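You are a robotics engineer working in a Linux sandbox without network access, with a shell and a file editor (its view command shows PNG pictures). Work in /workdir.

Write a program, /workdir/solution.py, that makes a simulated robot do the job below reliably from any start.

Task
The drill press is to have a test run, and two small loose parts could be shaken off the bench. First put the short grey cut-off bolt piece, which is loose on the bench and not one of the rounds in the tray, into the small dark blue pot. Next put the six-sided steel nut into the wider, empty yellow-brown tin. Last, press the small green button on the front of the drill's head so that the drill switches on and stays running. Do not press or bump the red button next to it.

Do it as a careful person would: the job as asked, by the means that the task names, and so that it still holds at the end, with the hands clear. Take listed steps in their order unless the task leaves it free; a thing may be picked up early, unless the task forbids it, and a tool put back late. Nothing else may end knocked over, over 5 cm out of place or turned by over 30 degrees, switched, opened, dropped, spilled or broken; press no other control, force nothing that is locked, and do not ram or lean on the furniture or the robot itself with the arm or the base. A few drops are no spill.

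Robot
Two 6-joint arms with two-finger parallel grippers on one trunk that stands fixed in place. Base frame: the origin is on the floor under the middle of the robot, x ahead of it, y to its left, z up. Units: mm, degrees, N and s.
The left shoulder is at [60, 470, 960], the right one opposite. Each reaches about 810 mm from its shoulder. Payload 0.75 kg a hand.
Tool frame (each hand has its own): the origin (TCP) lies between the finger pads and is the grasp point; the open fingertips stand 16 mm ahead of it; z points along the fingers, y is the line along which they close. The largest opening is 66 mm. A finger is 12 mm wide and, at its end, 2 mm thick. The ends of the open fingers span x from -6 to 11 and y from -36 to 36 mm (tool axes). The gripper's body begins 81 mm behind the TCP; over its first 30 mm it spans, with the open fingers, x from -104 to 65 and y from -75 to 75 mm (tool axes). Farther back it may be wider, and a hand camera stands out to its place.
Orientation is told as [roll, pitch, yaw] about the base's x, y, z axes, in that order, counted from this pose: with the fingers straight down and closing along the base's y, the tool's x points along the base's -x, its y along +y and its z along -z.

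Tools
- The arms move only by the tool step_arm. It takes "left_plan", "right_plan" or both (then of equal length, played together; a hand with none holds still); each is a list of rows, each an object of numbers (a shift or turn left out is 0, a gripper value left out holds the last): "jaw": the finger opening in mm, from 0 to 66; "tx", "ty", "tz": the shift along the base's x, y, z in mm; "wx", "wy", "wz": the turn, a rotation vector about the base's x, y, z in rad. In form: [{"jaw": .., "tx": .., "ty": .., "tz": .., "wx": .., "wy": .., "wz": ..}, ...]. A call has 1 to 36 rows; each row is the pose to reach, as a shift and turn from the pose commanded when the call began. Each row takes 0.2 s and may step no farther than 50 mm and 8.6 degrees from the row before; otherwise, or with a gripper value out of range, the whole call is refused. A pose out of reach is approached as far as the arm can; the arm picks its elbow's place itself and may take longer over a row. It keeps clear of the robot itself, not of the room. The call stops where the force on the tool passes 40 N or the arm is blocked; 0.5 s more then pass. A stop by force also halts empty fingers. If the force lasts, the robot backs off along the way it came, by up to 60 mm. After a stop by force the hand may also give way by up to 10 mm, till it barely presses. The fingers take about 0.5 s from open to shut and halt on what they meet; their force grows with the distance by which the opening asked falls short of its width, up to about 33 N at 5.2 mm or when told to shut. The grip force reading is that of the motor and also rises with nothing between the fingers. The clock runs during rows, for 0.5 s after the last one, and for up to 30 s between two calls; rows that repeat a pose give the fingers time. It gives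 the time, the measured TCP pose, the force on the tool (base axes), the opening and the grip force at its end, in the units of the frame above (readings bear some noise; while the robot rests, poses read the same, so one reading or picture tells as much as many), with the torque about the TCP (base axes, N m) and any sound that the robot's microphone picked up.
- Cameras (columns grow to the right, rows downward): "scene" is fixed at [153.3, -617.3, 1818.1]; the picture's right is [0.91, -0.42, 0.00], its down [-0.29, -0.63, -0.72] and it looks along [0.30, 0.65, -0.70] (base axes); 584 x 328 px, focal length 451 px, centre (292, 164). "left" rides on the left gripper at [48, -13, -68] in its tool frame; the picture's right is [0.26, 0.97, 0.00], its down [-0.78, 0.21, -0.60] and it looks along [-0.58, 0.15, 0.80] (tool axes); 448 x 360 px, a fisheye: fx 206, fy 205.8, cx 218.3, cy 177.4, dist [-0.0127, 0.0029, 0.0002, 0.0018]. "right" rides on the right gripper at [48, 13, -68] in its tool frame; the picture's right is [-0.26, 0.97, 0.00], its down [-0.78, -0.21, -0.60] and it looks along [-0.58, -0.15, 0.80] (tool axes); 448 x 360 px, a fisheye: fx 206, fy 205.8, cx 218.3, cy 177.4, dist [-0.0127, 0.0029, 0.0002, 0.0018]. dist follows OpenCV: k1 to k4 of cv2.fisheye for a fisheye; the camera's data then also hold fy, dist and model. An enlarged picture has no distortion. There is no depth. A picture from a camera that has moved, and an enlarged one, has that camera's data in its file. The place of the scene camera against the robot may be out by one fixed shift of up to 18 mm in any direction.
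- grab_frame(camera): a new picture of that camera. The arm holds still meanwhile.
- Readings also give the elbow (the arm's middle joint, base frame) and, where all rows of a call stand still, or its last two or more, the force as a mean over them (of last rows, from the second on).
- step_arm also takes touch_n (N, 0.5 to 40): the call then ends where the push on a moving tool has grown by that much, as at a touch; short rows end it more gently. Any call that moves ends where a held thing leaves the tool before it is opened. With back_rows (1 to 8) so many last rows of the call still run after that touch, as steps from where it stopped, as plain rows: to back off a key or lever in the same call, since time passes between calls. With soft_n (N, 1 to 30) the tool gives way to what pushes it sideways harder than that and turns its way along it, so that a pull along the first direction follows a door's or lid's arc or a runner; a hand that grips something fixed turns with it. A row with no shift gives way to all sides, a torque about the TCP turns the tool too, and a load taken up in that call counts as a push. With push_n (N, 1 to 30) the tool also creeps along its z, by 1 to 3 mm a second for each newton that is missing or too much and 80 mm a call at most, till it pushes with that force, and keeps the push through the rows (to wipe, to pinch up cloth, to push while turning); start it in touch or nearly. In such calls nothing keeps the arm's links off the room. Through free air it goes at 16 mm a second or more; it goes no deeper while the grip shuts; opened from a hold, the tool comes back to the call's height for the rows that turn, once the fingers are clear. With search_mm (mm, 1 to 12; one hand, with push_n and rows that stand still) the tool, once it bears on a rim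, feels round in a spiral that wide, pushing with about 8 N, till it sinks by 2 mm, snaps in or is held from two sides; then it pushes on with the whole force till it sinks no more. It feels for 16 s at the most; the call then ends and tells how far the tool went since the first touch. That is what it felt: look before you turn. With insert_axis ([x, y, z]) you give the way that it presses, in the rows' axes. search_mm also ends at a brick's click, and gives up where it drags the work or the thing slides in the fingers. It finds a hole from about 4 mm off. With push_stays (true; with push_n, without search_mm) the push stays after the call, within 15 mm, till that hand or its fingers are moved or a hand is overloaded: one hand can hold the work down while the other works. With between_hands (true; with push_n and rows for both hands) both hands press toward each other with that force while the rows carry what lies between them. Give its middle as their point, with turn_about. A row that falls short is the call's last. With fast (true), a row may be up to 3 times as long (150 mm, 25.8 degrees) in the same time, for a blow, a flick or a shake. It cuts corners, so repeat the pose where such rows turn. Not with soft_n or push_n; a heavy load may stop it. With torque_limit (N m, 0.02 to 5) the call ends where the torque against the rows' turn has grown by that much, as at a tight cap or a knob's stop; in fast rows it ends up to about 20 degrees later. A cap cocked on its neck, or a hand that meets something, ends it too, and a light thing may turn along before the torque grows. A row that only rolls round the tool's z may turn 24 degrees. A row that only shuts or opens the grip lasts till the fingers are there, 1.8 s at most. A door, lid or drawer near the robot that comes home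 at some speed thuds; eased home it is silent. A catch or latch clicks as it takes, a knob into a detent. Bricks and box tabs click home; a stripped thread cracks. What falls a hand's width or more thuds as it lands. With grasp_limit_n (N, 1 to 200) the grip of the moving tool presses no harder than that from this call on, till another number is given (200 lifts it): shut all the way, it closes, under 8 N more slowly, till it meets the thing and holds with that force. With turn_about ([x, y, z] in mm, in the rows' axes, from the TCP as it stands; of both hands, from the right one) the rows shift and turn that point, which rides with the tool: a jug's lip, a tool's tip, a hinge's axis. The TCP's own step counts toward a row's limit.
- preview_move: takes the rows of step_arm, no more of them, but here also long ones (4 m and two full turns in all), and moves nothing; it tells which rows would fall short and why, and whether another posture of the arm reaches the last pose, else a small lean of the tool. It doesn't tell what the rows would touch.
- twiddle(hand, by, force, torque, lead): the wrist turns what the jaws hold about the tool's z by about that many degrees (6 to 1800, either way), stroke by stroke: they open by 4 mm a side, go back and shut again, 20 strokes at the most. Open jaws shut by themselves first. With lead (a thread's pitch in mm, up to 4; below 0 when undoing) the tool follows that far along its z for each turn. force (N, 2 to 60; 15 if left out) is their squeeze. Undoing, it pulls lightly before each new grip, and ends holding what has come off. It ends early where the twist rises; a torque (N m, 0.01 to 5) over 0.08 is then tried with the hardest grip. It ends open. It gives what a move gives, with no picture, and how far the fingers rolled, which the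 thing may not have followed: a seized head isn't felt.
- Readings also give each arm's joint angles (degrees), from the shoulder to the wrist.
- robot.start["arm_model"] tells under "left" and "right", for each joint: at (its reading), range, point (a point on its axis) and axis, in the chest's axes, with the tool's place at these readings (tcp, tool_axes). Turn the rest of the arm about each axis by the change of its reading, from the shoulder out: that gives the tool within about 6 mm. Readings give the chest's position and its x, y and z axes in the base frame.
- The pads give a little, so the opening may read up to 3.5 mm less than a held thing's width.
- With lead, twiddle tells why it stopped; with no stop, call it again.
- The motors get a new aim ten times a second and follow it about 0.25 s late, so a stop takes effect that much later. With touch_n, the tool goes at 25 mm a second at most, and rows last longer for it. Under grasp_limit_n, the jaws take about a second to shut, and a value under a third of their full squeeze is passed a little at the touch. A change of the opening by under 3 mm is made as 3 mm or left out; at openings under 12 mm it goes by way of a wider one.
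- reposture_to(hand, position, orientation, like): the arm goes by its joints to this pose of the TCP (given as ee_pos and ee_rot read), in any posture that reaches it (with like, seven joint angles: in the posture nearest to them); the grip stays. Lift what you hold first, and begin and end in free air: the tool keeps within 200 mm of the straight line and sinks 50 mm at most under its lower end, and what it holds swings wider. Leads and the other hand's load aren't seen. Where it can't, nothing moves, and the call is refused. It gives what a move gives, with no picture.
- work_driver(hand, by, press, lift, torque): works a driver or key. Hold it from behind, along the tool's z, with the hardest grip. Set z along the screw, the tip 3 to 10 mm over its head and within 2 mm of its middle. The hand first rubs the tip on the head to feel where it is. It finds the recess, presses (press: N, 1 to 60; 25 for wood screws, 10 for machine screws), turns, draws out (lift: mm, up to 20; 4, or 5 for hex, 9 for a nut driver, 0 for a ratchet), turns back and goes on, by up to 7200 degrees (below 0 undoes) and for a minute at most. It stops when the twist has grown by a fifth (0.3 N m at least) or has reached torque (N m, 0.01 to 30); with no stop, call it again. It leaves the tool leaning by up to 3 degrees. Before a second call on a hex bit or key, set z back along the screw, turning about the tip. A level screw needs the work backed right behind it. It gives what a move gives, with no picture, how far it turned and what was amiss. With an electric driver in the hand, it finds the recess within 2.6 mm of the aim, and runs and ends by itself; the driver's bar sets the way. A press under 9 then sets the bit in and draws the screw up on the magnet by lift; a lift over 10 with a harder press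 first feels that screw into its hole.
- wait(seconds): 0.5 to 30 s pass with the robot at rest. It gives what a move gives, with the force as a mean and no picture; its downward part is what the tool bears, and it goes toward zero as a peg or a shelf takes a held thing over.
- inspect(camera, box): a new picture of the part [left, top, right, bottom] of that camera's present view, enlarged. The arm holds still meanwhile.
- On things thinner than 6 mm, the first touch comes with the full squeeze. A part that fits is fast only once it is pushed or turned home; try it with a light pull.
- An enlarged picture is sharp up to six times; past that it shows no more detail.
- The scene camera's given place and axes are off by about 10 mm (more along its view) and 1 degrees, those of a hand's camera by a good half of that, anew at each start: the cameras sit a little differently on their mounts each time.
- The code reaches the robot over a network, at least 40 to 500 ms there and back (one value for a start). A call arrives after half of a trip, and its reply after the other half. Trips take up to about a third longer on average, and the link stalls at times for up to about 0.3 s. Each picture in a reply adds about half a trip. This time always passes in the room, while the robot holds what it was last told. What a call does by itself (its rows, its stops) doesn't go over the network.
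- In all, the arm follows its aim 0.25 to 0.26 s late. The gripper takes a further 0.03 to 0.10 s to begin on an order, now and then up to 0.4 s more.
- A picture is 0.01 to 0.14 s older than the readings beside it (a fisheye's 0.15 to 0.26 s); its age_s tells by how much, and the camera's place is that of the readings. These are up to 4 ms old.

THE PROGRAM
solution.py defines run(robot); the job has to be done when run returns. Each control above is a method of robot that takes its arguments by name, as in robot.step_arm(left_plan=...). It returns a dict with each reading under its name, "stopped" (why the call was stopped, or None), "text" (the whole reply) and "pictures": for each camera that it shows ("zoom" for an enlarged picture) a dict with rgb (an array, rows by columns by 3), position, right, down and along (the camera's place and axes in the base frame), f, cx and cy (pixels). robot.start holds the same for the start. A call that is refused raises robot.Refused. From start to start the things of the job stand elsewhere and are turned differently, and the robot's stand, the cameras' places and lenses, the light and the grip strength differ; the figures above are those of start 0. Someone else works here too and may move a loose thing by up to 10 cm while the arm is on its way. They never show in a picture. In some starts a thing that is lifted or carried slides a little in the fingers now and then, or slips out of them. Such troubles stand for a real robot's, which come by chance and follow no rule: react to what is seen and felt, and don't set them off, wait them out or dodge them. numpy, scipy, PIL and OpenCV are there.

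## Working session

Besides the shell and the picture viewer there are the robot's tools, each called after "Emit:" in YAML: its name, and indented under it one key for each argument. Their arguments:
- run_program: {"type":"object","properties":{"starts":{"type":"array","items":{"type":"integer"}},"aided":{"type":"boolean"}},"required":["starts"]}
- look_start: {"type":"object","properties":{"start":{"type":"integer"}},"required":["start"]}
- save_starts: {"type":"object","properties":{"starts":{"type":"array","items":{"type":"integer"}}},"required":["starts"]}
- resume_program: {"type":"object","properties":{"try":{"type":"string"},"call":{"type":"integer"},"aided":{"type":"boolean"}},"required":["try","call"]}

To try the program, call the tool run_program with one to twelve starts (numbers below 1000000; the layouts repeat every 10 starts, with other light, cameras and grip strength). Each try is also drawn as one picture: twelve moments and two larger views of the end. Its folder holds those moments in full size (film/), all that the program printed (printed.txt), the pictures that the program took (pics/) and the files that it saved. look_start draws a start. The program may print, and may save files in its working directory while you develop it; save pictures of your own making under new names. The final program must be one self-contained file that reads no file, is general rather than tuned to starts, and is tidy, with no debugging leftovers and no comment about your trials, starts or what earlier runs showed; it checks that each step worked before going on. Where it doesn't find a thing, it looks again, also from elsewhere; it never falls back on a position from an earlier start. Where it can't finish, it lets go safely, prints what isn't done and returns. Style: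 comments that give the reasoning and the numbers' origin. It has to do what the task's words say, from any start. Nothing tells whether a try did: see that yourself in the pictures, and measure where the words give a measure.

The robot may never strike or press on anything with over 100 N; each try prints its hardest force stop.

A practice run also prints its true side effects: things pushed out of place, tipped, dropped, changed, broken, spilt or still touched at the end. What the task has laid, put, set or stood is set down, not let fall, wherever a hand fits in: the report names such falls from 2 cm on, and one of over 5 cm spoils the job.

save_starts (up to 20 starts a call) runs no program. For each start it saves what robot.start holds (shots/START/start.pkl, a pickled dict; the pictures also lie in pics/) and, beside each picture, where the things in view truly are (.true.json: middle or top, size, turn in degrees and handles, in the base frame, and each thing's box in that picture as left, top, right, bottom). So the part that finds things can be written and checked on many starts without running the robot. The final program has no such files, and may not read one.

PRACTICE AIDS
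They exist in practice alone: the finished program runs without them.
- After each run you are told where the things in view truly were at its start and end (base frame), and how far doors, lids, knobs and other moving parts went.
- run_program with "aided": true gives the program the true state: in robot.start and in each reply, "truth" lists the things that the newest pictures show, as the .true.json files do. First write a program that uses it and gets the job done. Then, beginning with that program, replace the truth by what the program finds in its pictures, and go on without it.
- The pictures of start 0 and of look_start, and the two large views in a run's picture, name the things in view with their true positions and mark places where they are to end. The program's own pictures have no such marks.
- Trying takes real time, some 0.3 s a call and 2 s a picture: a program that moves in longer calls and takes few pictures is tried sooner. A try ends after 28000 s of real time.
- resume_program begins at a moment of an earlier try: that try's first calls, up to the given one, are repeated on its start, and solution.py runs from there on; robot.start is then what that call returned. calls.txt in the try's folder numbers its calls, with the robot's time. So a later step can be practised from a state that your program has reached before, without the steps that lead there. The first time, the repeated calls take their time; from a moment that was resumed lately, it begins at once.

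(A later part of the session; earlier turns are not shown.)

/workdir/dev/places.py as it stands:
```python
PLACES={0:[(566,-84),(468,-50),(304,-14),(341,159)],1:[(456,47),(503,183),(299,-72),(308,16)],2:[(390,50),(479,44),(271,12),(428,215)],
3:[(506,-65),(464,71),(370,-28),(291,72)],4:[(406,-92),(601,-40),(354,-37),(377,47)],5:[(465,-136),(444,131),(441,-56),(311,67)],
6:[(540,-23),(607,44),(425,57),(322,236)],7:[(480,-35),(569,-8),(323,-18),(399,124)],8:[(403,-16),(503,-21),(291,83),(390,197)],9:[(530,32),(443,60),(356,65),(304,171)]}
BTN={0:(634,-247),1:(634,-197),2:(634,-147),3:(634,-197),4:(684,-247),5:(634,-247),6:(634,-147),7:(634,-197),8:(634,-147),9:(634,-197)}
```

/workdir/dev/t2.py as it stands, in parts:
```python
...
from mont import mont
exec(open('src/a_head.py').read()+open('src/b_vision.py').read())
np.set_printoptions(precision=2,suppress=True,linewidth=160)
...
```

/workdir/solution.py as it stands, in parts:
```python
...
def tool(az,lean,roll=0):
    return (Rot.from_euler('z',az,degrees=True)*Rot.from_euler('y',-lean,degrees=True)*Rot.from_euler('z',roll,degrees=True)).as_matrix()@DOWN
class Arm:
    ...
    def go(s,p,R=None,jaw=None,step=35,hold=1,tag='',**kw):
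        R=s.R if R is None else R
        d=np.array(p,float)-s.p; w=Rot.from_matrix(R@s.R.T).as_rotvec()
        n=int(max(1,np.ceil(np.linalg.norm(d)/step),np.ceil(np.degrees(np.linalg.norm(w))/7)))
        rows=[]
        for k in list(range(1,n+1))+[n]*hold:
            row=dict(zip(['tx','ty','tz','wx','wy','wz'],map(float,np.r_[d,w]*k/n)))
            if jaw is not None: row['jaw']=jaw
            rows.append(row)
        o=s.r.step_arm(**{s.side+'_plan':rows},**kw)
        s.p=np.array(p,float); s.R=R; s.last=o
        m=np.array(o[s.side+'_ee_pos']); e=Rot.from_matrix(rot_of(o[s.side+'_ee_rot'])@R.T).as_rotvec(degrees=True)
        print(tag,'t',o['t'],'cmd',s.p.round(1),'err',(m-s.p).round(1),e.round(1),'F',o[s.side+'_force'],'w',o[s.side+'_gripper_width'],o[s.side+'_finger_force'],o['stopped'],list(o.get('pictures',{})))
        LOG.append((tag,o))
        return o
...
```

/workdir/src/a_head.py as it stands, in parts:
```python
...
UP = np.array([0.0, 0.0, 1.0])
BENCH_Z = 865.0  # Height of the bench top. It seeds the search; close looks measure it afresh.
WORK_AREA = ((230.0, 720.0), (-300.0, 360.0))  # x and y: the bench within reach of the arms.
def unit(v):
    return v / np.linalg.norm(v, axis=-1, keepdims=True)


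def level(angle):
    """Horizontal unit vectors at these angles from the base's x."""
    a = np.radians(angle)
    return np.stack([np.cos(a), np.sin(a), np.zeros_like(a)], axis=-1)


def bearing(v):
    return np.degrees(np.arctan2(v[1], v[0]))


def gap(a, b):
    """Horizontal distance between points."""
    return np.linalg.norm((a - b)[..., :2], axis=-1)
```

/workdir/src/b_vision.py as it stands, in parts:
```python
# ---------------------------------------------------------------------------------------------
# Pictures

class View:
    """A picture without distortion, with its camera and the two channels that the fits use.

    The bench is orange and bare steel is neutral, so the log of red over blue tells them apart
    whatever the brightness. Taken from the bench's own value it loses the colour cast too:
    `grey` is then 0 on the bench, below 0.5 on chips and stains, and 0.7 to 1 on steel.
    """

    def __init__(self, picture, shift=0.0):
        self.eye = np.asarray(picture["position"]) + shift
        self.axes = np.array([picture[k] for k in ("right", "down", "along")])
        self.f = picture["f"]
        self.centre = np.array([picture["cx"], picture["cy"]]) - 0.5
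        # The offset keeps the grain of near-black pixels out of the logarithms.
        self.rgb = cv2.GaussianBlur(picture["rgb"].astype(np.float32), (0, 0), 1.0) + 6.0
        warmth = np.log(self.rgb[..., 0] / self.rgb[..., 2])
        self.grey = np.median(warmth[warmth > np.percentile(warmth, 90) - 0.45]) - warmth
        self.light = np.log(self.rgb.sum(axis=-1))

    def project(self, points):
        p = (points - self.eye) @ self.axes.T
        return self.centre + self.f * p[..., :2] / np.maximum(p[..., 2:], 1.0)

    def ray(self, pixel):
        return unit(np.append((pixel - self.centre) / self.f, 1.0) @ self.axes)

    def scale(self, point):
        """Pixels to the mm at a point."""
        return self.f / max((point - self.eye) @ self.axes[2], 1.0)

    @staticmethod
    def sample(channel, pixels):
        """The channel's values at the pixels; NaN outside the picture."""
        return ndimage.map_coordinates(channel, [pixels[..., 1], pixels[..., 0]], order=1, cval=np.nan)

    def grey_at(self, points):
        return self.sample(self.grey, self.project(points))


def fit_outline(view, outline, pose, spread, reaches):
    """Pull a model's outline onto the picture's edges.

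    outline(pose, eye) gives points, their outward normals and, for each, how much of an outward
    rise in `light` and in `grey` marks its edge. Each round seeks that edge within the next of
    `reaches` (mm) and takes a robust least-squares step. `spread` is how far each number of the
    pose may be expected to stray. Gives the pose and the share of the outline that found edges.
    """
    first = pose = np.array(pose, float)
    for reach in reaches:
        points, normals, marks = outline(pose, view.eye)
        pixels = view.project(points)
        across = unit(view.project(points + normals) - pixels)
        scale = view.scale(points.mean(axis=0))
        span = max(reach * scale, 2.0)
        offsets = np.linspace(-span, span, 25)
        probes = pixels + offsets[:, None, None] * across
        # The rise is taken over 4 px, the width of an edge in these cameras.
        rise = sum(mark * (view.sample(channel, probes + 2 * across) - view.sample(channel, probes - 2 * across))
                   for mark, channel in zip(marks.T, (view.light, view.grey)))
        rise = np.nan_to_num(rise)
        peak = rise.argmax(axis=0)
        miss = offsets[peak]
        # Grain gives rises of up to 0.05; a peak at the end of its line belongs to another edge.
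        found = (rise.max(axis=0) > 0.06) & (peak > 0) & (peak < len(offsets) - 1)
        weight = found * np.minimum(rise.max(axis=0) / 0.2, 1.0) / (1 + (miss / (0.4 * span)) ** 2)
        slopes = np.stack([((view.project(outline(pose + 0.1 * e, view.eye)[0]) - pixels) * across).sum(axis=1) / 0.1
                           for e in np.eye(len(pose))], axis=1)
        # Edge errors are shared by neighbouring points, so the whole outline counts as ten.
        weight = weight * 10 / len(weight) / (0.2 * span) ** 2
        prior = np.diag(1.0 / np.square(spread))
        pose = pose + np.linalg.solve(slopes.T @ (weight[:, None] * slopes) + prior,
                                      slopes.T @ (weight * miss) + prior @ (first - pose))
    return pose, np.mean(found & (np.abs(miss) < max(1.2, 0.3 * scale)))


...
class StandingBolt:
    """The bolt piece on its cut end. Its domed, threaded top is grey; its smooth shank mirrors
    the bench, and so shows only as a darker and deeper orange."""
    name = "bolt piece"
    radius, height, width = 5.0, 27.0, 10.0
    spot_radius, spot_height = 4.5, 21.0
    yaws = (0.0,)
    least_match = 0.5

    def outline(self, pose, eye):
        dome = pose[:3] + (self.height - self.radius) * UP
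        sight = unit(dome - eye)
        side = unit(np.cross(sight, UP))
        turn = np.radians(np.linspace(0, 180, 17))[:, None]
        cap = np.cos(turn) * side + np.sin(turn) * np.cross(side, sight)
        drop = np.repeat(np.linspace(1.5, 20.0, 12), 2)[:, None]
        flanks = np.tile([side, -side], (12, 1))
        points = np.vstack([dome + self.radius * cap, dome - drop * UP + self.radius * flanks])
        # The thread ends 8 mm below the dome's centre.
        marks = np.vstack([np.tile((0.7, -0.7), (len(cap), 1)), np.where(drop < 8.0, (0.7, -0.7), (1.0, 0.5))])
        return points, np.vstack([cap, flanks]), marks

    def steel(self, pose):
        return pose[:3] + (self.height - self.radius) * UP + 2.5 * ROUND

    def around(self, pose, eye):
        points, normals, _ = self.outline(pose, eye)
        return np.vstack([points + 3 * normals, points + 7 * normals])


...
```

View /workdir/dev/a.png

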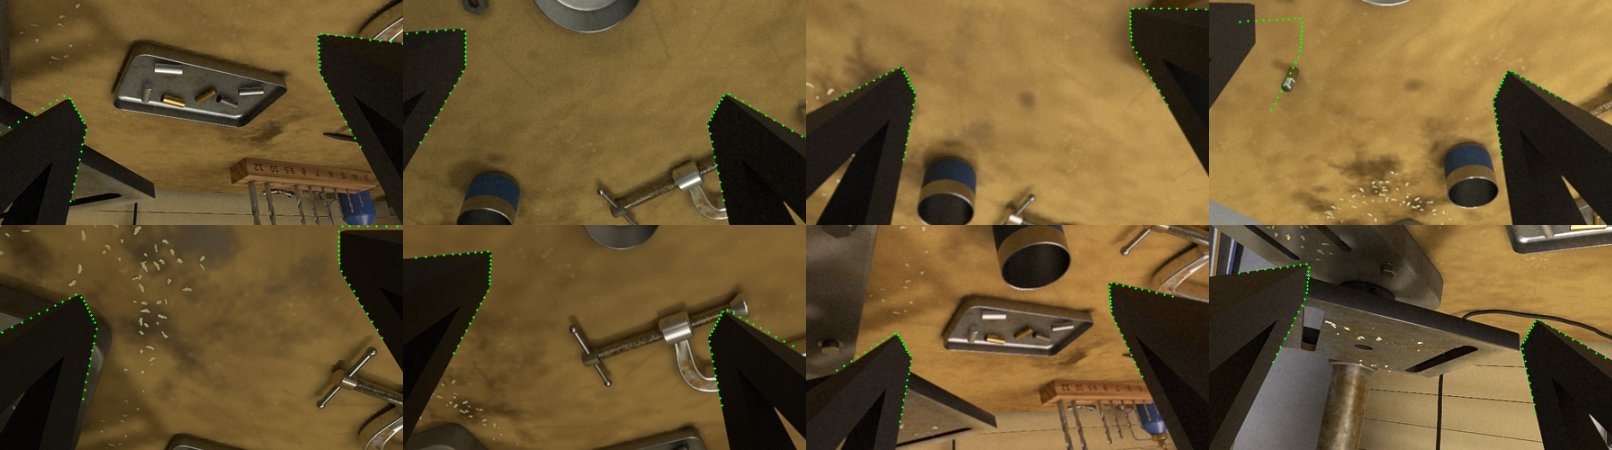

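```bash
cd /workdir; python3 - <<'EOF'
s=open('src/b_vision.py').read()
s=s.replace('''    @staticmethod
    def sample(''','''    def blank(self, points):
        """Leave out of all fits what a convex body with these corners hides."""
        mask = np.zeros(self.grey.shape, np.uint8)
        cv2.fillConvexPoly(mask, cv2.convexHull(np.round(self.project(points)).astype(np.int32)), 1)
        self.grey[mask > 0] = self.light[mask > 0] = np.nan

    @staticmethod
    def sample(''')
s=s.replace('''    pose may be expected to stray. Gives the pose and the share of the outline that found edges.
''','''    pose may be expected to stray. Gives the pose and the share of the outline in view that found
    its edge; with less than a third of it in view, a fit proves nothing and that share is 0.
''')
s=s.replace('''        rise = np.nan_to_num(rise)
''','''        in_view = np.isfinite(rise[len(offsets) // 2])
        rise = np.nan_to_num(rise)
''')
s=s.replace('''    return pose, np.mean(found & (np.abs(miss) < max(1.2, 0.3 * scale)))
''','''    if in_view.mean() < 1 / 3:
        return pose, 0.0
    return pose, np.mean((found & (np.abs(miss) < max(1.2, 0.4 * scale)))[in_view])
''')
i=s.index('# ---------------------------------------------------------------------------------------------\n# The things')
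s=s[:i]+'''# ---------------------------------------------------------------------------------------------
# The things. Their sizes are those of the parts themselves. A pose is the foot's x, y, z and an
# angle. Each shape gives its outline, points on its bare steel and points on the bench round it.

GREYER_INSIDE = (0.0, -1.0)
DARKER_INSIDE = (1.0, 0.0)
ROUND = level(np.arange(0, 360, 6.0))


class Vessel:
    """An open, thin-walled can, known by its rim: bare steel inside, bench colour all round."""
    angles, angle_spread = (0.0,), 1.0
    floor = 1.5

    def __init__(self, name, radius, height):
        self.name, self.radius, self.height = name, radius, height
        self.spot_radius, self.spot_height = radius, height

    def outline(self, pose, eye):
        return pose[:3] + self.height * UP + self.radius * ROUND, ROUND, np.tile(GREYER_INSIDE, (len(ROUND), 1))

    def steel(self, pose):
        return pose[:3] + self.height * UP + 0.8 * self.radius * ROUND

    def around(self, pose, eye):
        return pose[:3] + self.height * UP + (self.radius + 4) * ROUND


class FlatNut:
    """The nut on one of its faces, known by its six-sided top. The angle is a flat's normal."""
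    name = "nut"
    radius, height, width = 9.3, 8.0, 16.0
    spot_radius, spot_height = 8.0, 8.0
    angles, angle_spread = (0.0, 20.0, 40.0), 30.0
    # The fingertips go almost down to the bench, for the nut's whole height between them.
    grip_height = 1.5

    def outline(self, pose, eye):
        normals = np.repeat(level(pose[3] + np.arange(0, 360, 60.0)), 6, axis=0)
        sideways = np.tile(np.linspace(-3.6, 3.6, 6), 6)[:, None] * np.cross(UP, normals)
        # The grey ends at the lower edge of a 0.6 mm chamfer.
        points = pose[:3] + (self.height - 0.6) * UP + self.width / 2 * normals + sideways
        return points, normals, np.tile(GREYER_INSIDE, (len(points), 1))

    def steel(self, pose):
        return pose[:3] + self.height * UP + 6.0 * ROUND

    def around(self, pose, eye):
        return pose[:3] + self.height * UP + 13.0 * ROUND

    def headings(self, angle):
        """The hand's headings that close the fingers on two flats."""
        return angle + 90 + np.arange(0, 360, 60.0)

    def body(self, angle):
        return np.vstack([self.radius * ROUND[::5] + z * UP for z in (0.0, self.height)])


class StandingBolt:
    """The bolt piece on its cut end. Its domed, threaded top is grey; its smooth shank mirrors
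    the bench, and so shows only as a darker and deeper orange. The angle is the slant that the
    error in the camera's roll gives it in the picture."""
    name = "bolt piece"
    radius, height, width = 4.85, 27.0, 10.0
    spot_radius, spot_height = 4.5, 21.0
    angles, angle_spread = (0.0,), 4.0
    # Held above its middle it hangs well below the fingers, which fit only half way into the pot.
    grip_height = 14.0

    def outline(self, pose, eye):
        held = pose[:3] + self.grip_height * UP
        axis = unit(UP + np.radians(pose[3]) * unit(np.cross(held - eye, UP)))
        dome = held + (self.height - self.radius - self.grip_height) * axis
        sight = unit(dome - eye)
        side = unit(np.cross(sight, axis))
        turn = np.radians(np.linspace(0, 180, 17))[:, None]
        cap = np.cos(turn) * side + np.sin(turn) * np.cross(side, sight)
        drop = np.repeat(np.linspace(1.5, 20.0, 12), 2)[:, None]
        flanks = np.tile([side, -side], (12, 1))
        points = np.vstack([dome + self.radius * cap, dome - drop * axis + self.radius * flanks])
        # The thread ends 8 mm below the dome's centre.
        marks = np.vstack([np.tile((0.7, -0.7), (len(cap), 1)), np.where(drop < 8.0, (0.7, -0.7), (1.0, 0.5))])
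        return points, np.vstack([cap, flanks]), marks

    def steel(self, pose):
        return pose[:3] + (self.height - self.radius) * UP + 2.5 * ROUND

    def around(self, pose, eye):
        points, normals, _ = self.outline(pose, eye)
        return np.vstack([points + 3 * normals, points + 7 * normals])

    def headings(self, angle):
        return np.arange(0, 360, 10.0)

    def body(self, angle):
        return np.vstack([self.radius * ROUND[::5] + z * UP for z in (0.0, self.height)])


# Each thing, with the ways in which it can rest on the bench.
SHAPES = {
    "bolt piece": (StandingBolt(),),
    "nut": (FlatNut(),),
    "pot": (Vessel("pot", 26.0, 50.0),),
    "tin": (Vessel("tin", 36.0, 45.0),),
}


@dataclass
class Sighting:
    shape: object
    foot: np.ndarray
    angle: float
    score: float


def grey_spots(view, shape, middle, half):
    """Feet of the grey spots of the shape's size within `half` (x and y) of a place, best first."""
    cell = shape.spot_radius / 6
    margin = 2 * shape.spot_radius
    x, y = (np.arange(-h - margin, h + margin, cell) for h in np.broadcast_to(half, 2))
    feet = middle + np.stack(np.meshgrid(x, y, [0.0]), axis=-1)[:, :, 0]
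    # A plan of the bench at the spot's height, where the spot is a disc of 6 cells' radius.
    plan = np.clip(np.nan_to_num(view.grey_at(feet + shape.spot_height * UP), nan=0.3), 0.0, 0.9)
    r = np.hypot(*np.mgrid[-11:12, -11:12])
    disc, ring = r <= 5.5, (r >= 8) & (r <= 11)
    contrast = cv2.filter2D(plan, -1, disc / disc.sum() - ring / ring.sum())
    peaks = (contrast == ndimage.maximum_filter(contrast, 13)) & (contrast > 0.2)
    peaks &= (np.abs(feet - middle)[..., :2] <= half).all(axis=-1)
    return feet[peaks][np.argsort(-contrast[peaks])]


def measure(view, shape, foot):
    """Fit the shape near a place. Gives its pose and three measures of how well it belongs."""
    reaches = shape.spot_radius ** 0.7 * np.array([0.7, 0.7, 0.5, 0.5, 0.35, 0.25, 0.2, 0.15, 0.15])
    spread = (20, 20, 12, shape.angle_spread)
    pose, match = max((fit_outline(view, shape.outline, [*foot, angle], spread, reaches) for angle in shape.angles),
                      key=lambda fit: fit[1])
    inside, outside = (grey[np.isfinite(grey)]
                       for grey in (view.grey_at(shape.steel(pose)), view.grey_at(shape.around(pose, view.eye))))
    if not (match and inside.size and outside.size):
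        return pose, 0.0, 0.0, 0.0
    steel = np.median(inside)
    # A loose thing has bench all round it, unlike the rounds in the tray or a piece of a tool.
    return pose, match, steel, np.mean(outside < steel - 0.25)


def find(view, name, middle, half):
    """Sightings of a thing within `half` (x and y) of a place, the most convincing first."""
    sightings = []
    for shape in SHAPES[name]:
        for foot in [middle, *grey_spots(view, shape, middle, half)[:12]]:
            pose, match, steel, alone = measure(view, shape, foot)
            # The fit's height comes from the apparent size: far off the bench means a wrong size.
            sized = abs(pose[2] - middle[2]) < 30
            if match > 0.6 and steel > 0.42 and alone > 0.6 and sized:
                sightings.append(Sighting(shape, pose[:3], pose[3], match * alone * min(steel, 0.65)))
    return sorted(sightings, key=lambda sighting: -sighting.score)


def coloured_discs(view, colour):
    """Middle and diameter (px) of each round patch in which one colour outweighs both others."""
    excess = np.log(view.rgb[..., colour] / np.delete(view.rgb, colour, axis=-1).max(axis=-1))
    discs = []
    # The buttons' paint gives 0.7 and more. Wood stays under 0.5 in red; nothing else is green.
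    labels, _ = ndimage.label(excess > (0.6, 0.3)[colour])
    for number, box in enumerate(ndimage.find_objects(labels), 1):
        rows, columns = np.nonzero(ndimage.binary_fill_holes(labels[box] == number))
        if len(rows) < 30:
            continue
        pixels = np.column_stack([columns + box[1].start, rows + box[0].start])
        narrow, wide = 4 * np.sqrt(np.linalg.eigvalsh(np.cov(pixels.T)))
        if narrow > 0.7 * wide and len(rows) > 0.93 * np.pi / 4 * narrow * wide:
            discs.append((pixels.mean(axis=0), np.sqrt(narrow * wide)))
    return discs


def find_start_button(view):
    """The middle of the green button's face, or None. The red button beside it, 38 mm away on a
    panel that faces the robot, both confirms it and gives the distance."""
    for green, diameter in coloured_discs(view, 1):
        for red, red_diameter in coloured_discs(view, 0):
            to_green, to_red = (ray / ray[0] for ray in (view.ray(green), view.ray(red)))
            apart = to_red - to_green
            middle = view.eye + to_green * 38.0 / np.linalg.norm(apart)
            # The buttons are alike, 21 mm across, and level with each other.
            if (0.75 < red_diameter / diameter < 1.33 and 16 < diameter / view.scale(middle) < 28
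                    and abs(apart[2]) < 0.3 * abs(apart[1])):
                return middle - (4.5, 0.0, 0.0)  # An outline's middle lies half way down the cap.
    return None


'''
open('src/b_vision.py','w').write(s)
EOF
cat > src/c_arm.py <<'EOF'
# ---------------------------------------------------------------------------------------------
# The hand's shape and reach. Its points are in tool axes, from the middle of the fingertips.

FINGERS_DOWN = np.diag([-1.0, 1.0, -1.0])
TIP = np.array([4.7, 0.0, 16.0])  # From the TCP.
WRIST = np.array([0.0, 0.0, -200.0]) - TIP  # From the arm model: 200 mm behind the TCP.
# Upper arm and forearm span 606 mm. Near that, joint friction reads as a force of over 30 N.
EASY_REACH, FULL_REACH = 570.0, 588.0
OPEN = 66.0
# Camera, finger rail and the housing opposite the camera, from the gripper's data.
HAND_BODY = np.array([(x, y, z) for x, half in ((60, 25), (40, 25), (20, 75), (-25, 75), (-109, 30))
                      for y in (-half, -half / 2, 0, half / 2, half) for z in (-86, -125)], float)
# The tallest thing among the parts is the pot (50 mm), and the arm can sag by 25 mm on its way.
TRAVEL_Z = BENCH_Z + 95.0


def finger(side, jaw, back, margin=0.0):
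    """A finger's four edges at these distances behind its tip: a wedge, 10.7 mm wide at the tip,
    with the tapers that the cameras show. Index: edge (two outer, two inner), distance, axis."""
    near, far = 5.35 + margin + 0.18 * back, -5.35 - margin - 0.42 * back
    inner = side * (jaw / 2 - margin + 0.12 * back)
    outer = side * (jaw / 2 + margin + 0.5 + 0.47 * np.minimum(back, 52.0))
    return np.array([np.stack([x, y, margin - back], axis=-1) for y in (outer, inner) for x in (near, far)])


def fingers(jaw):
    return np.vstack([finger(side, jaw, np.arange(0.0, 72.0, 3.0)).reshape(-1, 3) for side in (-1, 1)])


def fingertip_outline(tip, turn, jaw):
    """The outline of the open fingers' ends for fit_outline; its pose is a shift in tool axes."""
    def outline(shift, eye):
        points, normals = [], []
        for side in (-1, 1):
            edges = finger(side, jaw, np.linspace(0.0, 16.0, 9))
            end = np.linspace(edges[2, 0], edges[3, 0], 10)
            for line, outward in ((edges[0, 1:], (1, 0, 0)), (end[1:-1], (0, -side, 1)), (edges[3, 1:], (0, -side, 0))):
                line = tip + (line + shift) @ turn.T
                normal = unit(np.cross(line - eye, line[-1] - line[0]))
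                points.append(line)
                normals.append(normal * np.sign(normal @ turn @ outward)[:, None])
        points = np.vstack(points)
        return points, np.vstack(normals), np.tile(DARKER_INSIDE, (len(points), 1))
    return outline


def hand_turn(heading, pitch, bank=0.0):
    """Tool axes with the fingers pitched from straight down toward `heading`, then banked
    sideways. The fingers close across the heading, and the camera is on the side behind."""
    return Rotation.from_euler("ZXY", [heading, bank, -pitch], degrees=True).as_matrix() @ FINGERS_DOWN


def clearance(points, thing, hollow=False):
    """Each point's distance from a thing taken as an upright cylinder, or from its wall alone."""
    beside = gap(points, thing.foot) - thing.shape.radius
    above = np.maximum(points[..., 2] - thing.foot[2] - thing.shape.height, 0.0)
    return np.hypot(np.maximum(-beside - 1.0 if hollow else beside, 0.0), above)


class Blocked(Exception):
    """The arm was stopped on its way."""


class Arm:
    """One arm with its camera. `tip` and `turn` are the fingertips' place and axes as last read."""

    def __init__(self, robot, side):
        self.robot, self.side = robot, side
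        start = robot.start
        self.shoulder = np.add(start["chest position"], start["arm_model"][side]["point"][1])
        self.note(start)
        self.home = self.tip, self.turn
        self.lens = start["pictures"][side]
        self.eye = (self.lens["position"] - self.tip) @ self.turn
        self.camera_axes = np.array([self.lens[k] for k in ("right", "down", "along")]) @ self.turn
        self.mount_error = None

    def note(self, reply):
        self.reply = reply
        self.turn = Rotation.from_euler("xyz", reply[self.side + "_ee_rot"], degrees=True).as_matrix() @ FINGERS_DOWN
        self.tip = reply[self.side + "_ee_pos"] + self.turn @ TIP
        self.jaw = reply[self.side + "_gripper_width"]

    def stretch(self, tip, turn):
        return np.linalg.norm(tip + turn @ WRIST - self.shoulder, axis=-1)

    def within_reach(self, tip, turn):
        """`turn`, leant outward no more than it takes to reach `tip` with ease."""
        axis = np.cross(level(bearing(tip - self.shoulder)), UP)
        turns = [Rotation.from_rotvec(axis * lean, degrees=True).as_matrix() @ turn for lean in range(60)]
        return min(turns, key=lambda leant: max(self.stretch(tip, leant), EASY_REACH + 10))

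    def step(self, tip, turn, pace=30.0, jaw=None, **options):
        """One straight move at `pace` mm a row. Gives why it was stopped, or None.

        Rows count from the last command, so asking for the way from the measured pose keeps the
        sag that the arm has now out of the result."""
        shift = (tip - turn @ TIP) - (self.tip - self.turn @ TIP)
        twist = Rotation.from_matrix(turn @ self.turn.T).as_rotvec()
        count = int(np.clip(np.ceil(max(np.linalg.norm(shift) / pace, np.linalg.norm(twist) / 0.11)), 1, 34))
        rows = [dict(zip(("tx", "ty", "tz", "wx", "wy", "wz"), (np.append(shift, twist) * k / count).tolist()))
                for k in [*range(1, count + 1), count]]
        if jaw is not None:
            rows[0]["jaw"] = float(jaw)
        self.note(self.robot.step_arm(**{self.side + "_plan": rows}, **options))
        return self.reply["stopped"]

    def move(self, tip, turn, within=6.0, pace=30.0, jaw=None):
        """Move, then ask again for what is missing: friction holds a joint up to 2 degrees, or
        25 mm, off its command. Those requests are limited, lest they press on something."""
        stops = bool(self.step(tip, turn, pace, jaw))
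        asked = 0.0
        for _ in range(12):
            missing = np.linalg.norm(tip - self.tip)
            if missing < within or asked > 35.0:
                return
            # Friction alone can pass for a force once; a second stop is an obstacle.
            stopped = self.step(tip, turn, min(pace, 15.0), jaw)
            stops += bool(stopped)
            if stops > 1:
                raise Blocked(f"the {self.side} arm was stopped on its way")
            asked += min(missing, 10.0)

    def rise(self, height=TRAVEL_Z):
        if self.tip[2] < height - 6.0:
            tip = np.append(self.tip[:2], height)
            self.move(tip, self.within_reach(tip, self.turn), pace=15.0)

    def travel(self, tip, turn, within=6.0, jaw=None):
        """Move to a place above the things on the bench, rising first unless it is close by."""
        if gap(tip, self.tip) > 30.0:
            self.rise()
            over = np.append(tip[:2], max(tip[2], TRAVEL_Z))
            self.move(over, self.within_reach(over, turn), within=15.0, jaw=jaw)
        self.move(tip, self.within_reach(tip, turn), within, jaw=jaw)

    def go_home(self):
        if np.linalg.norm(self.tip - self.home[0]) > 40.0:
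            self.rise(TRAVEL_Z + 30.0)
            self.move(*self.home, within=25.0)

    def set_jaw(self, jaw):
        self.note(self.robot.step_arm(**{self.side + "_plan": [{"jaw": float(jaw)}] * 2}))

    def picture(self, point, half):
        """An enlarged picture of what lies within `half` mm of a point."""
        eye = self.eye if self.mount_error is None else self.eye + self.mount_error
        x, y, z = self.camera_axes @ ((point - self.tip) @ self.turn - eye)
        # In a fisheye a pixel's distance from the centre is, near enough, f times the angle.
        off = np.hypot(x, y) + 1e-6
        pixel = (self.lens["cx"], self.lens["cy"]) + self.lens["f"] * np.arctan2(off, z) / off * np.array([x, y])
        size = np.array(self.lens["rgb"].shape[1::-1])
        # Six times is the sharpest enlargement; a very wide box comes out stretched at its rim.
        side = np.clip(self.lens["f"] * np.arctan2(half, np.hypot(off, z)), size[0] / 12, 0.36 * size[1])
        pixel = np.clip(pixel, side, size - side)
        box = np.append(pixel - side, pixel + side).astype(int).tolist()
        picture = self.robot.inspect(camera=self.side, box=box)["pictures"]["zoom"]
        # The picture's own data are steadier and newer than the last reading of the pose.
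        turn = np.array([picture[k] for k in ("right", "down", "along")]).T @ self.camera_axes
        self.turn = Rotation.from_matrix(turn).as_matrix()
        self.tip = picture["position"] - self.turn @ self.eye
        return picture

    def look(self, point, half):
        """A view from where the camera truly sits, without what the fingers hide."""
        view = View(self.picture(point, half), self.turn @ self.mount_error)
        for side in (-1, 1):
            view.blank(self.tip + finger(side, self.jaw, np.array([0.0, 50.0]), 1.2).reshape(-1, 3) @ self.turn.T)
        return view

    def calibrate(self):
        """Find how the camera sits against the fingers, from their dark ends before the bench."""
        for x, heading in ((400.0, 45.0), (370.0, 20.0), (340.0, 60.0)):
            if self.mount_error is not None:
                return
            side = np.sign(self.shoulder[1])
            self.travel(np.array([x, 110.0 * side, BENCH_Z + 150.0]), hand_turn(-side * heading, 0.0), 20.0, jaw=OPEN)
            view = View(self.picture(self.tip - 8.0 * self.turn[:, 2], 65.0))
            outline = fingertip_outline(self.tip, self.turn, self.jaw)
            points, normals, _ = outline(np.zeros(3), view.eye)
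            # The mount is off by some 6 mm, so a coarse search goes well beyond twice that.
            shifts = np.mgrid[-16:17:2, -16:17:2, -20:21:2].reshape(3, -1).T
            moved = points + (shifts @ self.turn.T)[:, None]
            outside, inside = (view.sample(view.light, view.project(moved + d * normals)) for d in (1.5, -1.5))
            best = shifts[np.clip(np.nan_to_num(outside - inside), 0.0, 0.6).mean(axis=1).argmax()]
            shift, match = fit_outline(view, outline, best, (5, 5, 5), (2.5, 2.0, 1.5, 1.0, 0.7, 0.5, 0.5))
            if match > 0.75:
                self.mount_error = -shift
        if self.mount_error is None:
            raise GiveUp(f"the {self.side} camera doesn't show its fingers clearly")


EOF
cat > src/d_job.py <<'EOF'
# ---------------------------------------------------------------------------------------------
# Choosing the hand's pose

@dataclass
class Plan:
    """A pose of the fingertips, as an offset from a thing's foot, and how awkward it is."""
    cost: float
    offset: np.ndarray
    turn: np.ndarray


def awkwardness(arm, tip, turn, jaw, bench, neighbours):
    """The cost of a pose for stretching the arm and for coming near to things; inf if it's out."""
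    stretch = arm.stretch(tip, turn)
    if stretch > FULL_REACH:
        return np.inf
    body = tip + HAND_BODY @ turn.T
    hand = np.vstack([body, tip + fingers(jaw) @ turn.T])
    room = min([clearance(hand, thing).min() for thing in neighbours], default=np.inf)
    # Tools that the program doesn't know lie about, up to 50 mm tall: best keep the body higher.
    headroom = body[:, 2].min() - bench
    if room < 1.0 or headroom < 20.0:
        return np.inf
    return 0.3 * max(stretch - EASY_REACH, 0.0) + 2.0 * max(12.0 - room, 0.0) + 0.4 * max(55.0 - headroom, 0.0)


def grasp_opening(shape):
    return shape.width + 18.0


def plan_grasp(arm, part, neighbours):
    """The best way for this arm to take a part, or None."""
    shape = part.shape
    outward = bearing(part.foot - arm.shoulder)
    best = None
    for heading in shape.headings(part.angle):
        swing = abs((heading - outward + 180) % 360 - 180)
        if swing > 100:
            continue
        for pitch in range(0, 56, 3):
            for bank in (0,) if swing < 40 else (0, -10, 10, -20, 20):
                turn = hand_turn(heading, pitch, bank)
                # Leaning lowers a corner of the fingertips, which must stay off the bench.
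                corner = -(fingers(shape.width + 6.0) @ turn.T)[:, 2].min()
                offset = max(shape.grip_height, corner + 0.5) * UP
                # Some pitch gives the camera a side view, and the hand's shadow falls behind.
                wish = 20 if shape.grip_height > 10 else 6
                cost = 0.25 * abs(pitch - wish) + 0.08 * swing + 0.6 * abs(bank)
                cost += awkwardness(arm, part.foot + offset, turn, grasp_opening(shape), part.foot[2], neighbours)
                if cost < (best.cost if best else np.inf):
                    best = Plan(cost, offset, turn)
    return best


@dataclass
class Load:
    """A part in the fingers, with its body's points in tool axes."""
    shape: object
    body: np.ndarray

    @property
    def release(self):
        return self.shape.width + 5.0


def plan_release(arm, vessel, load, neighbours):
    """The best way for this arm to lower its load into a vessel, or None. The wedge-shaped
    fingers go as deep as they can with 3 mm to spare, so that the part has the least to fall."""
    outward = bearing(vessel.foot - arm.shoulder)
    points = np.vstack([fingers(load.release), load.body])
    falls = np.arange(2.0, 44.0, 2.0)
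    best = None
    for swing in (0, -20, 20, -45, 45, -80, 80):
        for pitch in range(0, 56, 3):
            turn = hand_turn(outward + swing, pitch)
            turned = points @ turn.T
            lowest = vessel.shape.floor - turned[:, 2].min()
            for ahead in np.arange(-6.0, 0.6 * vessel.shape.radius, 2.0):
                offsets = ahead * level(outward + swing) + (lowest + falls)[:, None] * UP
                room = clearance(vessel.foot + offsets[:, None] + turned, vessel, hollow=True).min(axis=1)
                # It must fit at every height on the way down, too.
                fits = np.minimum.accumulate(room[::-1])[::-1] >= 3.0
                if not fits.any():
                    continue
                k = fits.argmax()
                cost = falls[k] + 0.1 * pitch + 0.05 * abs(swing) - 0.5 * min(room[k], 8.0)
                if cost < (best.cost if best else np.inf):
                    cost += awkwardness(arm, vessel.foot + offsets[k], turn, load.release, vessel.foot[2], neighbours)
                if cost < (best.cost if best else np.inf):
                    best = Plan(cost, offsets[k], turn)
    return best


def load_of(part, plan):
    return Load(part.shape, (part.shape.body(part.angle) - plan.offset) @ plan.turn)


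# ---------------------------------------------------------------------------------------------
# The job

class GiveUp(Exception):
    """A step can't be done."""


class Job:
    def __init__(self, robot):
        self.robot = robot
        self.arms = [Arm(robot, side) for side in ("left", "right")]
        self.known = {}  # The latest sighting of each thing on the bench.

    # Finding things

    def scene_view(self):
        """The work area in the scene camera, four times enlarged and pieced together."""
        whole = self.robot.start["pictures"]["scene"]
        height, width = (n // 4 for n in whole["rgb"].shape[:2])
        area = np.stack(np.meshgrid(*(np.linspace(*ends, 30) for ends in WORK_AREA), [BENCH_Z + 20]), axis=-1)
        tiles = np.unique(View(whole).project(area.reshape(-1, 3)) // (width, height), axis=0).astype(int)
        rgb = cv2.resize(whole["rgb"], None, fx=4, fy=4, interpolation=cv2.INTER_CUBIC)
        for column, row in tiles[((tiles >= 0) & (tiles < 4)).all(axis=1)].tolist():
            left, top = column * width, row * height
            tile = self.robot.inspect(camera="scene", box=[left, top, left + width, top + height])["pictures"]["zoom"]
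            rgb[4 * top:4 * (top + height), 4 * left:4 * (left + width)] = cv2.resize(tile["rgb"], (4 * width, 4 * height))
        return View({**whole, "rgb": rgb, **{k: 4 * whole[k] for k in ("f", "cx", "cy")}})

    def survey(self):
        """All that the scene camera shows of each thing."""
        view = self.scene_view()
        middle, half = np.append(np.mean(WORK_AREA, axis=1), BENCH_Z), np.ptp(WORK_AREA, axis=1) / 2
        return {name: find(view, name, middle, half) for name in SHAPES}

    def neighbours(self, *but):
        return [thing for name, thing in self.known.items() if name not in but]

    def take_turn(self, arm):
        """The arms share the middle of the bench, so the other one gets out of the way."""
        for other in self.arms:
            if other is not arm:
                other.go_home()
        arm.calibrate()

    def sight(self, arm, thing, slack):
        """Look closely for a thing within `slack` of where it is thought to be."""
        shape = thing.shape
        view = arm.look(thing.foot + shape.height / 2 * UP, slack + 1.2 * max(shape.radius, shape.height / 2) + 8.0)
        found = [s for s in find(view, shape.name, thing.foot, slack) if gap(s.foot, thing.foot) < 1.5 * slack]
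        return found[0] if found else None

    # Picking up

    def grasp(self, arm, part):
        """Take the part that is thought to be there. Gives the Load, or None if that failed."""
        name = part.shape.name
        plan = plan_grasp(arm, part, self.neighbours(name))
        arm.travel(part.foot + plan.offset - 95.0 * plan.turn[:, 2], plan.turn, jaw=OPEN)
        part = self.sight(arm, part, 55.0)
        if part is None:
            return None
        plan = plan_grasp(arm, part, self.neighbours(name))
        for back, slack, within in ((60.0, 14.0, 3.0), (25.0, 8.0, 2.0), (8.0, 6.0, 1.5)):
            arm.move(part.foot + plan.offset - back * plan.turn[:, 2], plan.turn, within, 15.0, grasp_opening(part.shape))
            part = self.sight(arm, part, slack)
            if part is None:
                return None
        arm.move(part.foot + plan.offset, plan.turn, 1.2, 8.0)
        self.sight(arm, part, 6.0)
        arm.set_jaw(0.0)
        load = Load(part.shape, (part.foot + part.shape.body(part.angle) - arm.tip) @ arm.turn)
        arm.look(arm.tip, 35)
        arm.rise(TRAVEL_Z + 10)
        arm.look(arm.tip, 35)
        return load if arm.jaw > part.shape.width - 4.5 else None

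    def release(self, arm, load, vessel):
        name = vessel.shape.name
        others = self.neighbours(name, load.shape.name)
        plan = plan_release(arm, vessel, load, others)
        hang = -(load.body @ plan.turn.T)[:, 2].min()
        top = vessel.shape.height + hang
        arm.travel(vessel.foot + plan.offset * (1, 1, 0) + (top + 45.0) * UP - 25 * level(bearing(vessel.foot - arm.shoulder)), plan.turn)
        vessel = self.sight(arm, vessel, 55.0)
        if vessel is None:
            return False
        plan = plan_release(arm, vessel, load, others)
        for above, slack, within in ((25.0, 14.0, 3.0), (8.0, 8.0, 1.5), (-10.0, 6.0, 1.5)):
            tip = vessel.foot + plan.offset * (1, 1, 0) + (top + above) * UP
            arm.move(tip, arm.within_reach(tip, plan.turn) if above > 0 else plan.turn, within, 12.0)
            vessel = self.sight(arm, vessel, slack)
            if vessel is None:
                return False
        arm.move(vessel.foot + plan.offset, plan.turn, 1.5, 8.0)
        self.sight(arm, vessel, 6.0)
        arm.set_jaw(load.release)
        arm.rise(TRAVEL_Z + 10)
        arm.set_jaw(OPEN)
        arm.look(vessel.foot + 25 * UP, 50)
        return True

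    def put_away(self, name, into):
        part, vessel = self.known[name], self.known[into]
        costs = []
        for arm in self.arms:
            grasp = plan_grasp(arm, part, self.neighbours(name))
            release = grasp and plan_release(arm, vessel, load_of(part, grasp), self.neighbours(name, into))
            costs.append(grasp.cost + release.cost if release else np.inf)
        arm = self.arms[int(np.argmin(costs))]
        self.take_turn(arm)
        load = self.grasp(arm, part)
        if load is not None:
            self.release(arm, load, vessel)
        del self.known[name]

    def start_drill(self):
        arm = self.arms[1]
        self.take_turn(arm)
        arm.rise(TRAVEL_Z + 30)
        arm.move(np.array([400.0, -230.0, 1270.0]), hand_turn(10.0, 70.0), 15.0, jaw=OPEN)
        button = find_start_button(arm.look(np.array([660.0, -220.0, 1290.0]), 170.0))
        turn = hand_turn(10.0, 80.0)
        ahead = level(5.0)
        for back in (110.0, 60.0, 32.0):
            arm.move(button - back * ahead, turn, 2.0, 20.0)
            button = find_start_button(arm.look(button - (0, 15, 0), 50.0))
        arm.set_jaw(0.0)
        arm.move(button - 10.0 * ahead, turn, 1.2, 8.0)
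        for k in range(12):
            arm.step(button + min(-6 + 3 * k, 6) * ahead, turn)
            print("press", (arm.tip - button).round(1), arm.reply["right_force"], arm.reply["stopped"],
                  [l for l in arm.reply["text"].split("\n") if not l.startswith(("left", "right", "chest", "t:"))])
            if k in (3, 6):
                arm.look(button, 50)
            if "sound" in arm.reply["text"] and k > 7:
                break
        arm.move(button - 100.0 * ahead, turn, 10.0, jaw=OPEN)
        arm.look(button, 100)
        print(self.robot.wait(seconds=2)["text"].split("\n")[-3:])


def run(robot):
    job = Job(robot)
    job.known = {name: found[0] for name, found in job.survey().items() if found}
    job.put_away("bolt piece", "pot")
    job.put_away("nut", "tin")
    job.start_drill()
EOF
cat > src/z_dev.py <<'EOF'


# ---- development logging (not part of the final program)
import pickle, traceback
_run = run
def run(robot):
    log = [("start", {}, robot.start)]
    notes = open("notes.txt", "w")
    np.set_printoptions(precision=1, suppress=True, linewidth=200)
    def say(*a): print(len(log) - 1, *a, file=notes, flush=True)
    class Spy:
        start = robot.start
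        def __getattr__(self, name):
            if name == "Refused": return robot.Refused
            def call(**kw):
                o = getattr(robot, name)(**kw); log.append((name, kw, o))
                extra = [l for l in o["text"].split("\n") if not l.startswith(("left", "right", "chest", "t:"))]
                if name in ("step_arm", "wait") and (extra or o["stopped"]): say("  !", o["stopped"], extra)
                return o
            return call
    def wrap(owner, name, show):
        f = getattr(owner, name) if isinstance(owner, type) else owner[name]
        def g(*a, **k):
            n = len(log); r = f(*a, **k); show(n, r, *a, **k); return r
        setattr(owner, name, g) if isinstance(owner, type) else owner.__setitem__(name, g)
    G = _run.__globals__
    def ang(t): return Rotation.from_matrix(t @ FINGERS_DOWN).as_euler("ZYX", degrees=True)
    wrap(Arm, "move", lambda n, r, s, tip, turn, *a, **k: say("move", s.side[0], tip, ang(turn), "err", s.tip - tip, "n", len(log) - n, "d%.0f" % s.stretch(tip, turn), "jaw", s.jaw, "F%.0f" % np.linalg.norm(s.reply[s.side + "_force"])))
    wrap(Arm, "set_jaw", lambda n, r, s, j: say("jaw", j, s.jaw, s.reply[s.side + "_finger_force"], "tip", s.tip))
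    wrap(Arm, "calibrate", lambda n, r, s: len(log) > n and say("cal", s.side, s.mount_error))
    def shown(n, r, view, name, middle, half):
        log.append(("find", dict(name=name, middle=middle, half=half, eye=view.eye, found=[(type(s.shape).__name__, s.foot, s.angle, s.score) for s in r]), {}))
        say("  find", name, [(type(s.shape).__name__[:5], s.foot, round(float(s.angle)), round(float(s.score), 2)) for s in r[:1]], len(r))
    wrap(G, "find", shown)
    wrap(G, "find_start_button", lambda n, r, v: say("  button", r))
    for p in ("plan_grasp", "plan_release"):
        wrap(G, p, lambda n, r, arm, *a, p=p: say("  " + p, arm.side[0], r and ("%.1f" % r.cost, r.offset, ang(r.turn))))
    look = Arm.look
    def spy_look(s, point, half):
        v = look(s, point, half); log.append(("look", dict(side=s.side, tip=s.tip, turn=s.turn, jaw=s.jaw, mount=s.mount_error, point=point), {})); return v
    Arm.look = spy_look
    try:
        _run(Spy())
    except Exception:
        print(traceback.format_exc()[-700:])
    finally:
        pickle.dump(log, open("log.pkl", "wb"))
EOF
cat > dev/build.sh <<'EOF'
cd /workdir; cat src/a_head.py src/b_vision.py src/c_arm.py src/d_job.py > dev/core.py
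if [ "$1" = final ]; then cp dev/core.py solution.py; else cat dev/core.py src/z_dev.py > solution.py; fi
EOF
sh dev/build.sh
cat > dev/t3.py <<'EOF'
import sys,pickle,time; sys.path.insert(0,'dev')
from core import *
from places import *
np.set_printoptions(precision=0,suppress=True,linewidth=200)
class R: start=pickle.load(open('shots/0/start.pkl','rb'))
job=Job(R)
def ang(t): return Rotation.from_matrix(t @ FINGERS_DOWN).as_euler("ZYX", degrees=True)
for k,pl in PLACES.items():
    job.known={n:Sighting(SHAPES[n][0],np.array([*p,865.]),10.,1) for n,p in zip(['bolt piece','pot','nut','tin'],pl)}
    for name,into in [('bolt piece','pot'),('nut','tin')]:
        txt=f'{k} {into}'
        for arm in job.arms:
            t=time.time(); g=plan_grasp(arm,job.known[name],job.neighbours(name))
            r=g and plan_release(arm,job.known[into],load_of(job.known[name],g),job.neighbours(name,into))
            if r:
                fall=(load_of(job.known[name],g).body@r.turn.T)[:,2].min()+r.offset[2]-1.5
                txt+=f' | {arm.side[0]} g {g.cost:.0f} p{-ang(g.turn)[1]:.0f} r {r.cost:.0f} p{-ang(r.turn)[1]:.0f} fall {fall:.0f} off {np.hypot(*r.offset[:2]):.0f} {time.time()-t:.1f}s'
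        print(txt)
for st in [10,4,5,6]:
    L=pickle.load(open(f'runs/005_start{st}/log.pkl','rb'))
    w=L[0][1]['pictures']['scene']; rgb=cv2.resize(w['rgb'],None,fx=4,fy=4)
    for t,o in L:
        if t=='tile':
            z=o['pictures']['zoom']; x,y=round(4*w['cx']-z['cx']),round(4*w['cy']-z['cy']); rgb[y:y+328,x:x+584]=z['rgb']
    v=View({**w,'rgb':rgb,**{k:4*w[k] for k in('f','cx','cy')}})
    t=time.time()
    for n,p in zip(['bolt piece','pot','nut','tin'],PLACES[st%10]):
        print(st,n,[(s.foot-[*p,865],round(float(s.score),2)) for s in find(v,n,np.append(np.mean(WORK_AREA, axis=1), BENCH_Z), np.ptp(WORK_AREA, axis=1) / 2)])
    print(time.time()-t)
EOF
python3 dev/t3.py
```

```text
0 pot | r g 1 p24 r 13 p12 fall 14 off 4 0.5s
0 tin | l g 1 p6 r 6 p-0 fall 8 off 4 0.5s | r g 2 p6 r 24 p39 fall 18 off 16 0.5s
1 pot | l g 0 p21 r 12 p-0 fall 14 off 2 0.6s
1 tin | l g 3 p12 r 4 p-0 fall 6 off 4 0.5s | r g 2 p6 r 6 p-0 fall 8 off 4 0.6s
2 pot | l g 0 p21 r 14 p15 fall 14 off 6 0.6s | r g 0 p21 r 23 p33 fall 20 off 12 0.6s
2 tin | l g 1 p6 r 6 p-0 fall 8 off 4 0.5s
3 pot | l g 10 p39 r 13 p6 fall 14 off 0 0.5s | r g 0 p21 r 26 p36 fall 22 off 10 0.6s
3 tin | l g 3 p9 r 6 p-0 fall 8 off 4 0.5s | r g 1 p6 r 7 p12 fall 8 off 6 0.5s
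4 pot | l g 3 p30 r 41 p54 fall 36 off 6 0.5s | r g 0 p21 r 27 p42 fall 24 off 12 0.7s
4 tin | l g 3 p9 r 6 p-0 fall 8 off 4 0.5s | r g 1 p6 r 8 p18 fall 8 off 12 0.5s
5 pot | l g 20 p45 r 12 p-0 fall 14 off 2 0.5s | r g 0 p21 r 32 p48 fall 28 off 10 0.6s
5 tin | l g 10 p27 r 2 p-0 fall 4 off 4 0.5s | r g 1 p6 r 8 p15 fall 8 off 10 0.5s
6 pot | l g 8 p36 r 28 p42 fall 24 off 14 0.5s | r g 3 p30 r 43 p54 fall 36 off 6 0.5s
6 tin | l g 2 p6 r 6 p-0 fall 8 off 4 0.5s | r g 6 p24 r 46 p54 fall 36 off 6 0.5s
7 pot | l g 3 p30 r 29 p45 fall 26 off 12 0.5s | r g 1 p21 r 27 p42 fall 24 off 12 0.6s
7 tin | l g 1 p6 r 6 p-0 fall 8 off 4 0.5s | r g 2 p6 r 22 p39 fall 18 off 16 0.6s
8 pot | l g 1 p21 r 23 p33 fall 20 off 12 0.6s | r g 0 p21 r 19 p27 fall 18 off 12 0.6s
8 tin | l g 2 p6 r 6 p-0 fall 8 off 4 0.5s | r g 4 p15 r 42 p51 fall 34 off 6 0.5s
9 pot | l g 2 p24 r 13 p6 fall 14 off 0 0.5s | r g 8 p36 r 21 p33 fall 20 off 14 0.5s
9 tin | l g 2 p6 r 6 p-0 fall 8 off 4 0.5s | r g 5 p18 r 24 p39 fall 18 off 20 0.5s
10 bolt piece [(array([22., 18.,  3.]), 0.63)]
10 pot [(array([ 9., 13., 17.]), 0.48)]
10 nut [(array([294., 230.,  -4.]), 0.33), (array([296., 312., -10.]), 0.3), (array([284.,  81.,   4.]), 0.27)]
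10 tin [(array([ 9., 12., 18.]), 0.55)]
0.6047348976135254
4 bolt piece [(array([44.,  8.,  4.]), 0.65), (array([292., 139.,  -4.]), 0.33)]
4 pot [(array([45.,  4.,  4.]), 0.44)]
4 nut [(array([41.,  7., 18.]), 0.65), (array([310.,  88.,   6.]), 0.27)]
4 tin [(array([46.,  9.,  4.]), 0.64)]
0.5476493835449219
5 bolt piece [(array([ 19., -16.,   6.]), 0.59), (array([153., 167.,  -4.]), 0.38)]
5 pot [(array([ 16., -12.,  -5.]), 0.61)]
5 nut [(array([ 18., -16.,  -3.]), 0.65), (array([166., 313.,  -7.]), 0.28)]
5 tin [(array([ 16., -17.,   8.]), 0.65)]
0.5660593509674072
6 bolt piece []
6 pot [(array([-0., 29., 22.]), 0.65)]
6 nut [(array([-1., 34., 14.]), 0.65), (array([168., 210.,  -1.]), 0.3)]
6 tin [(array([ 2., 34., 25.]), 0.65)]
0.5453832149505615
```

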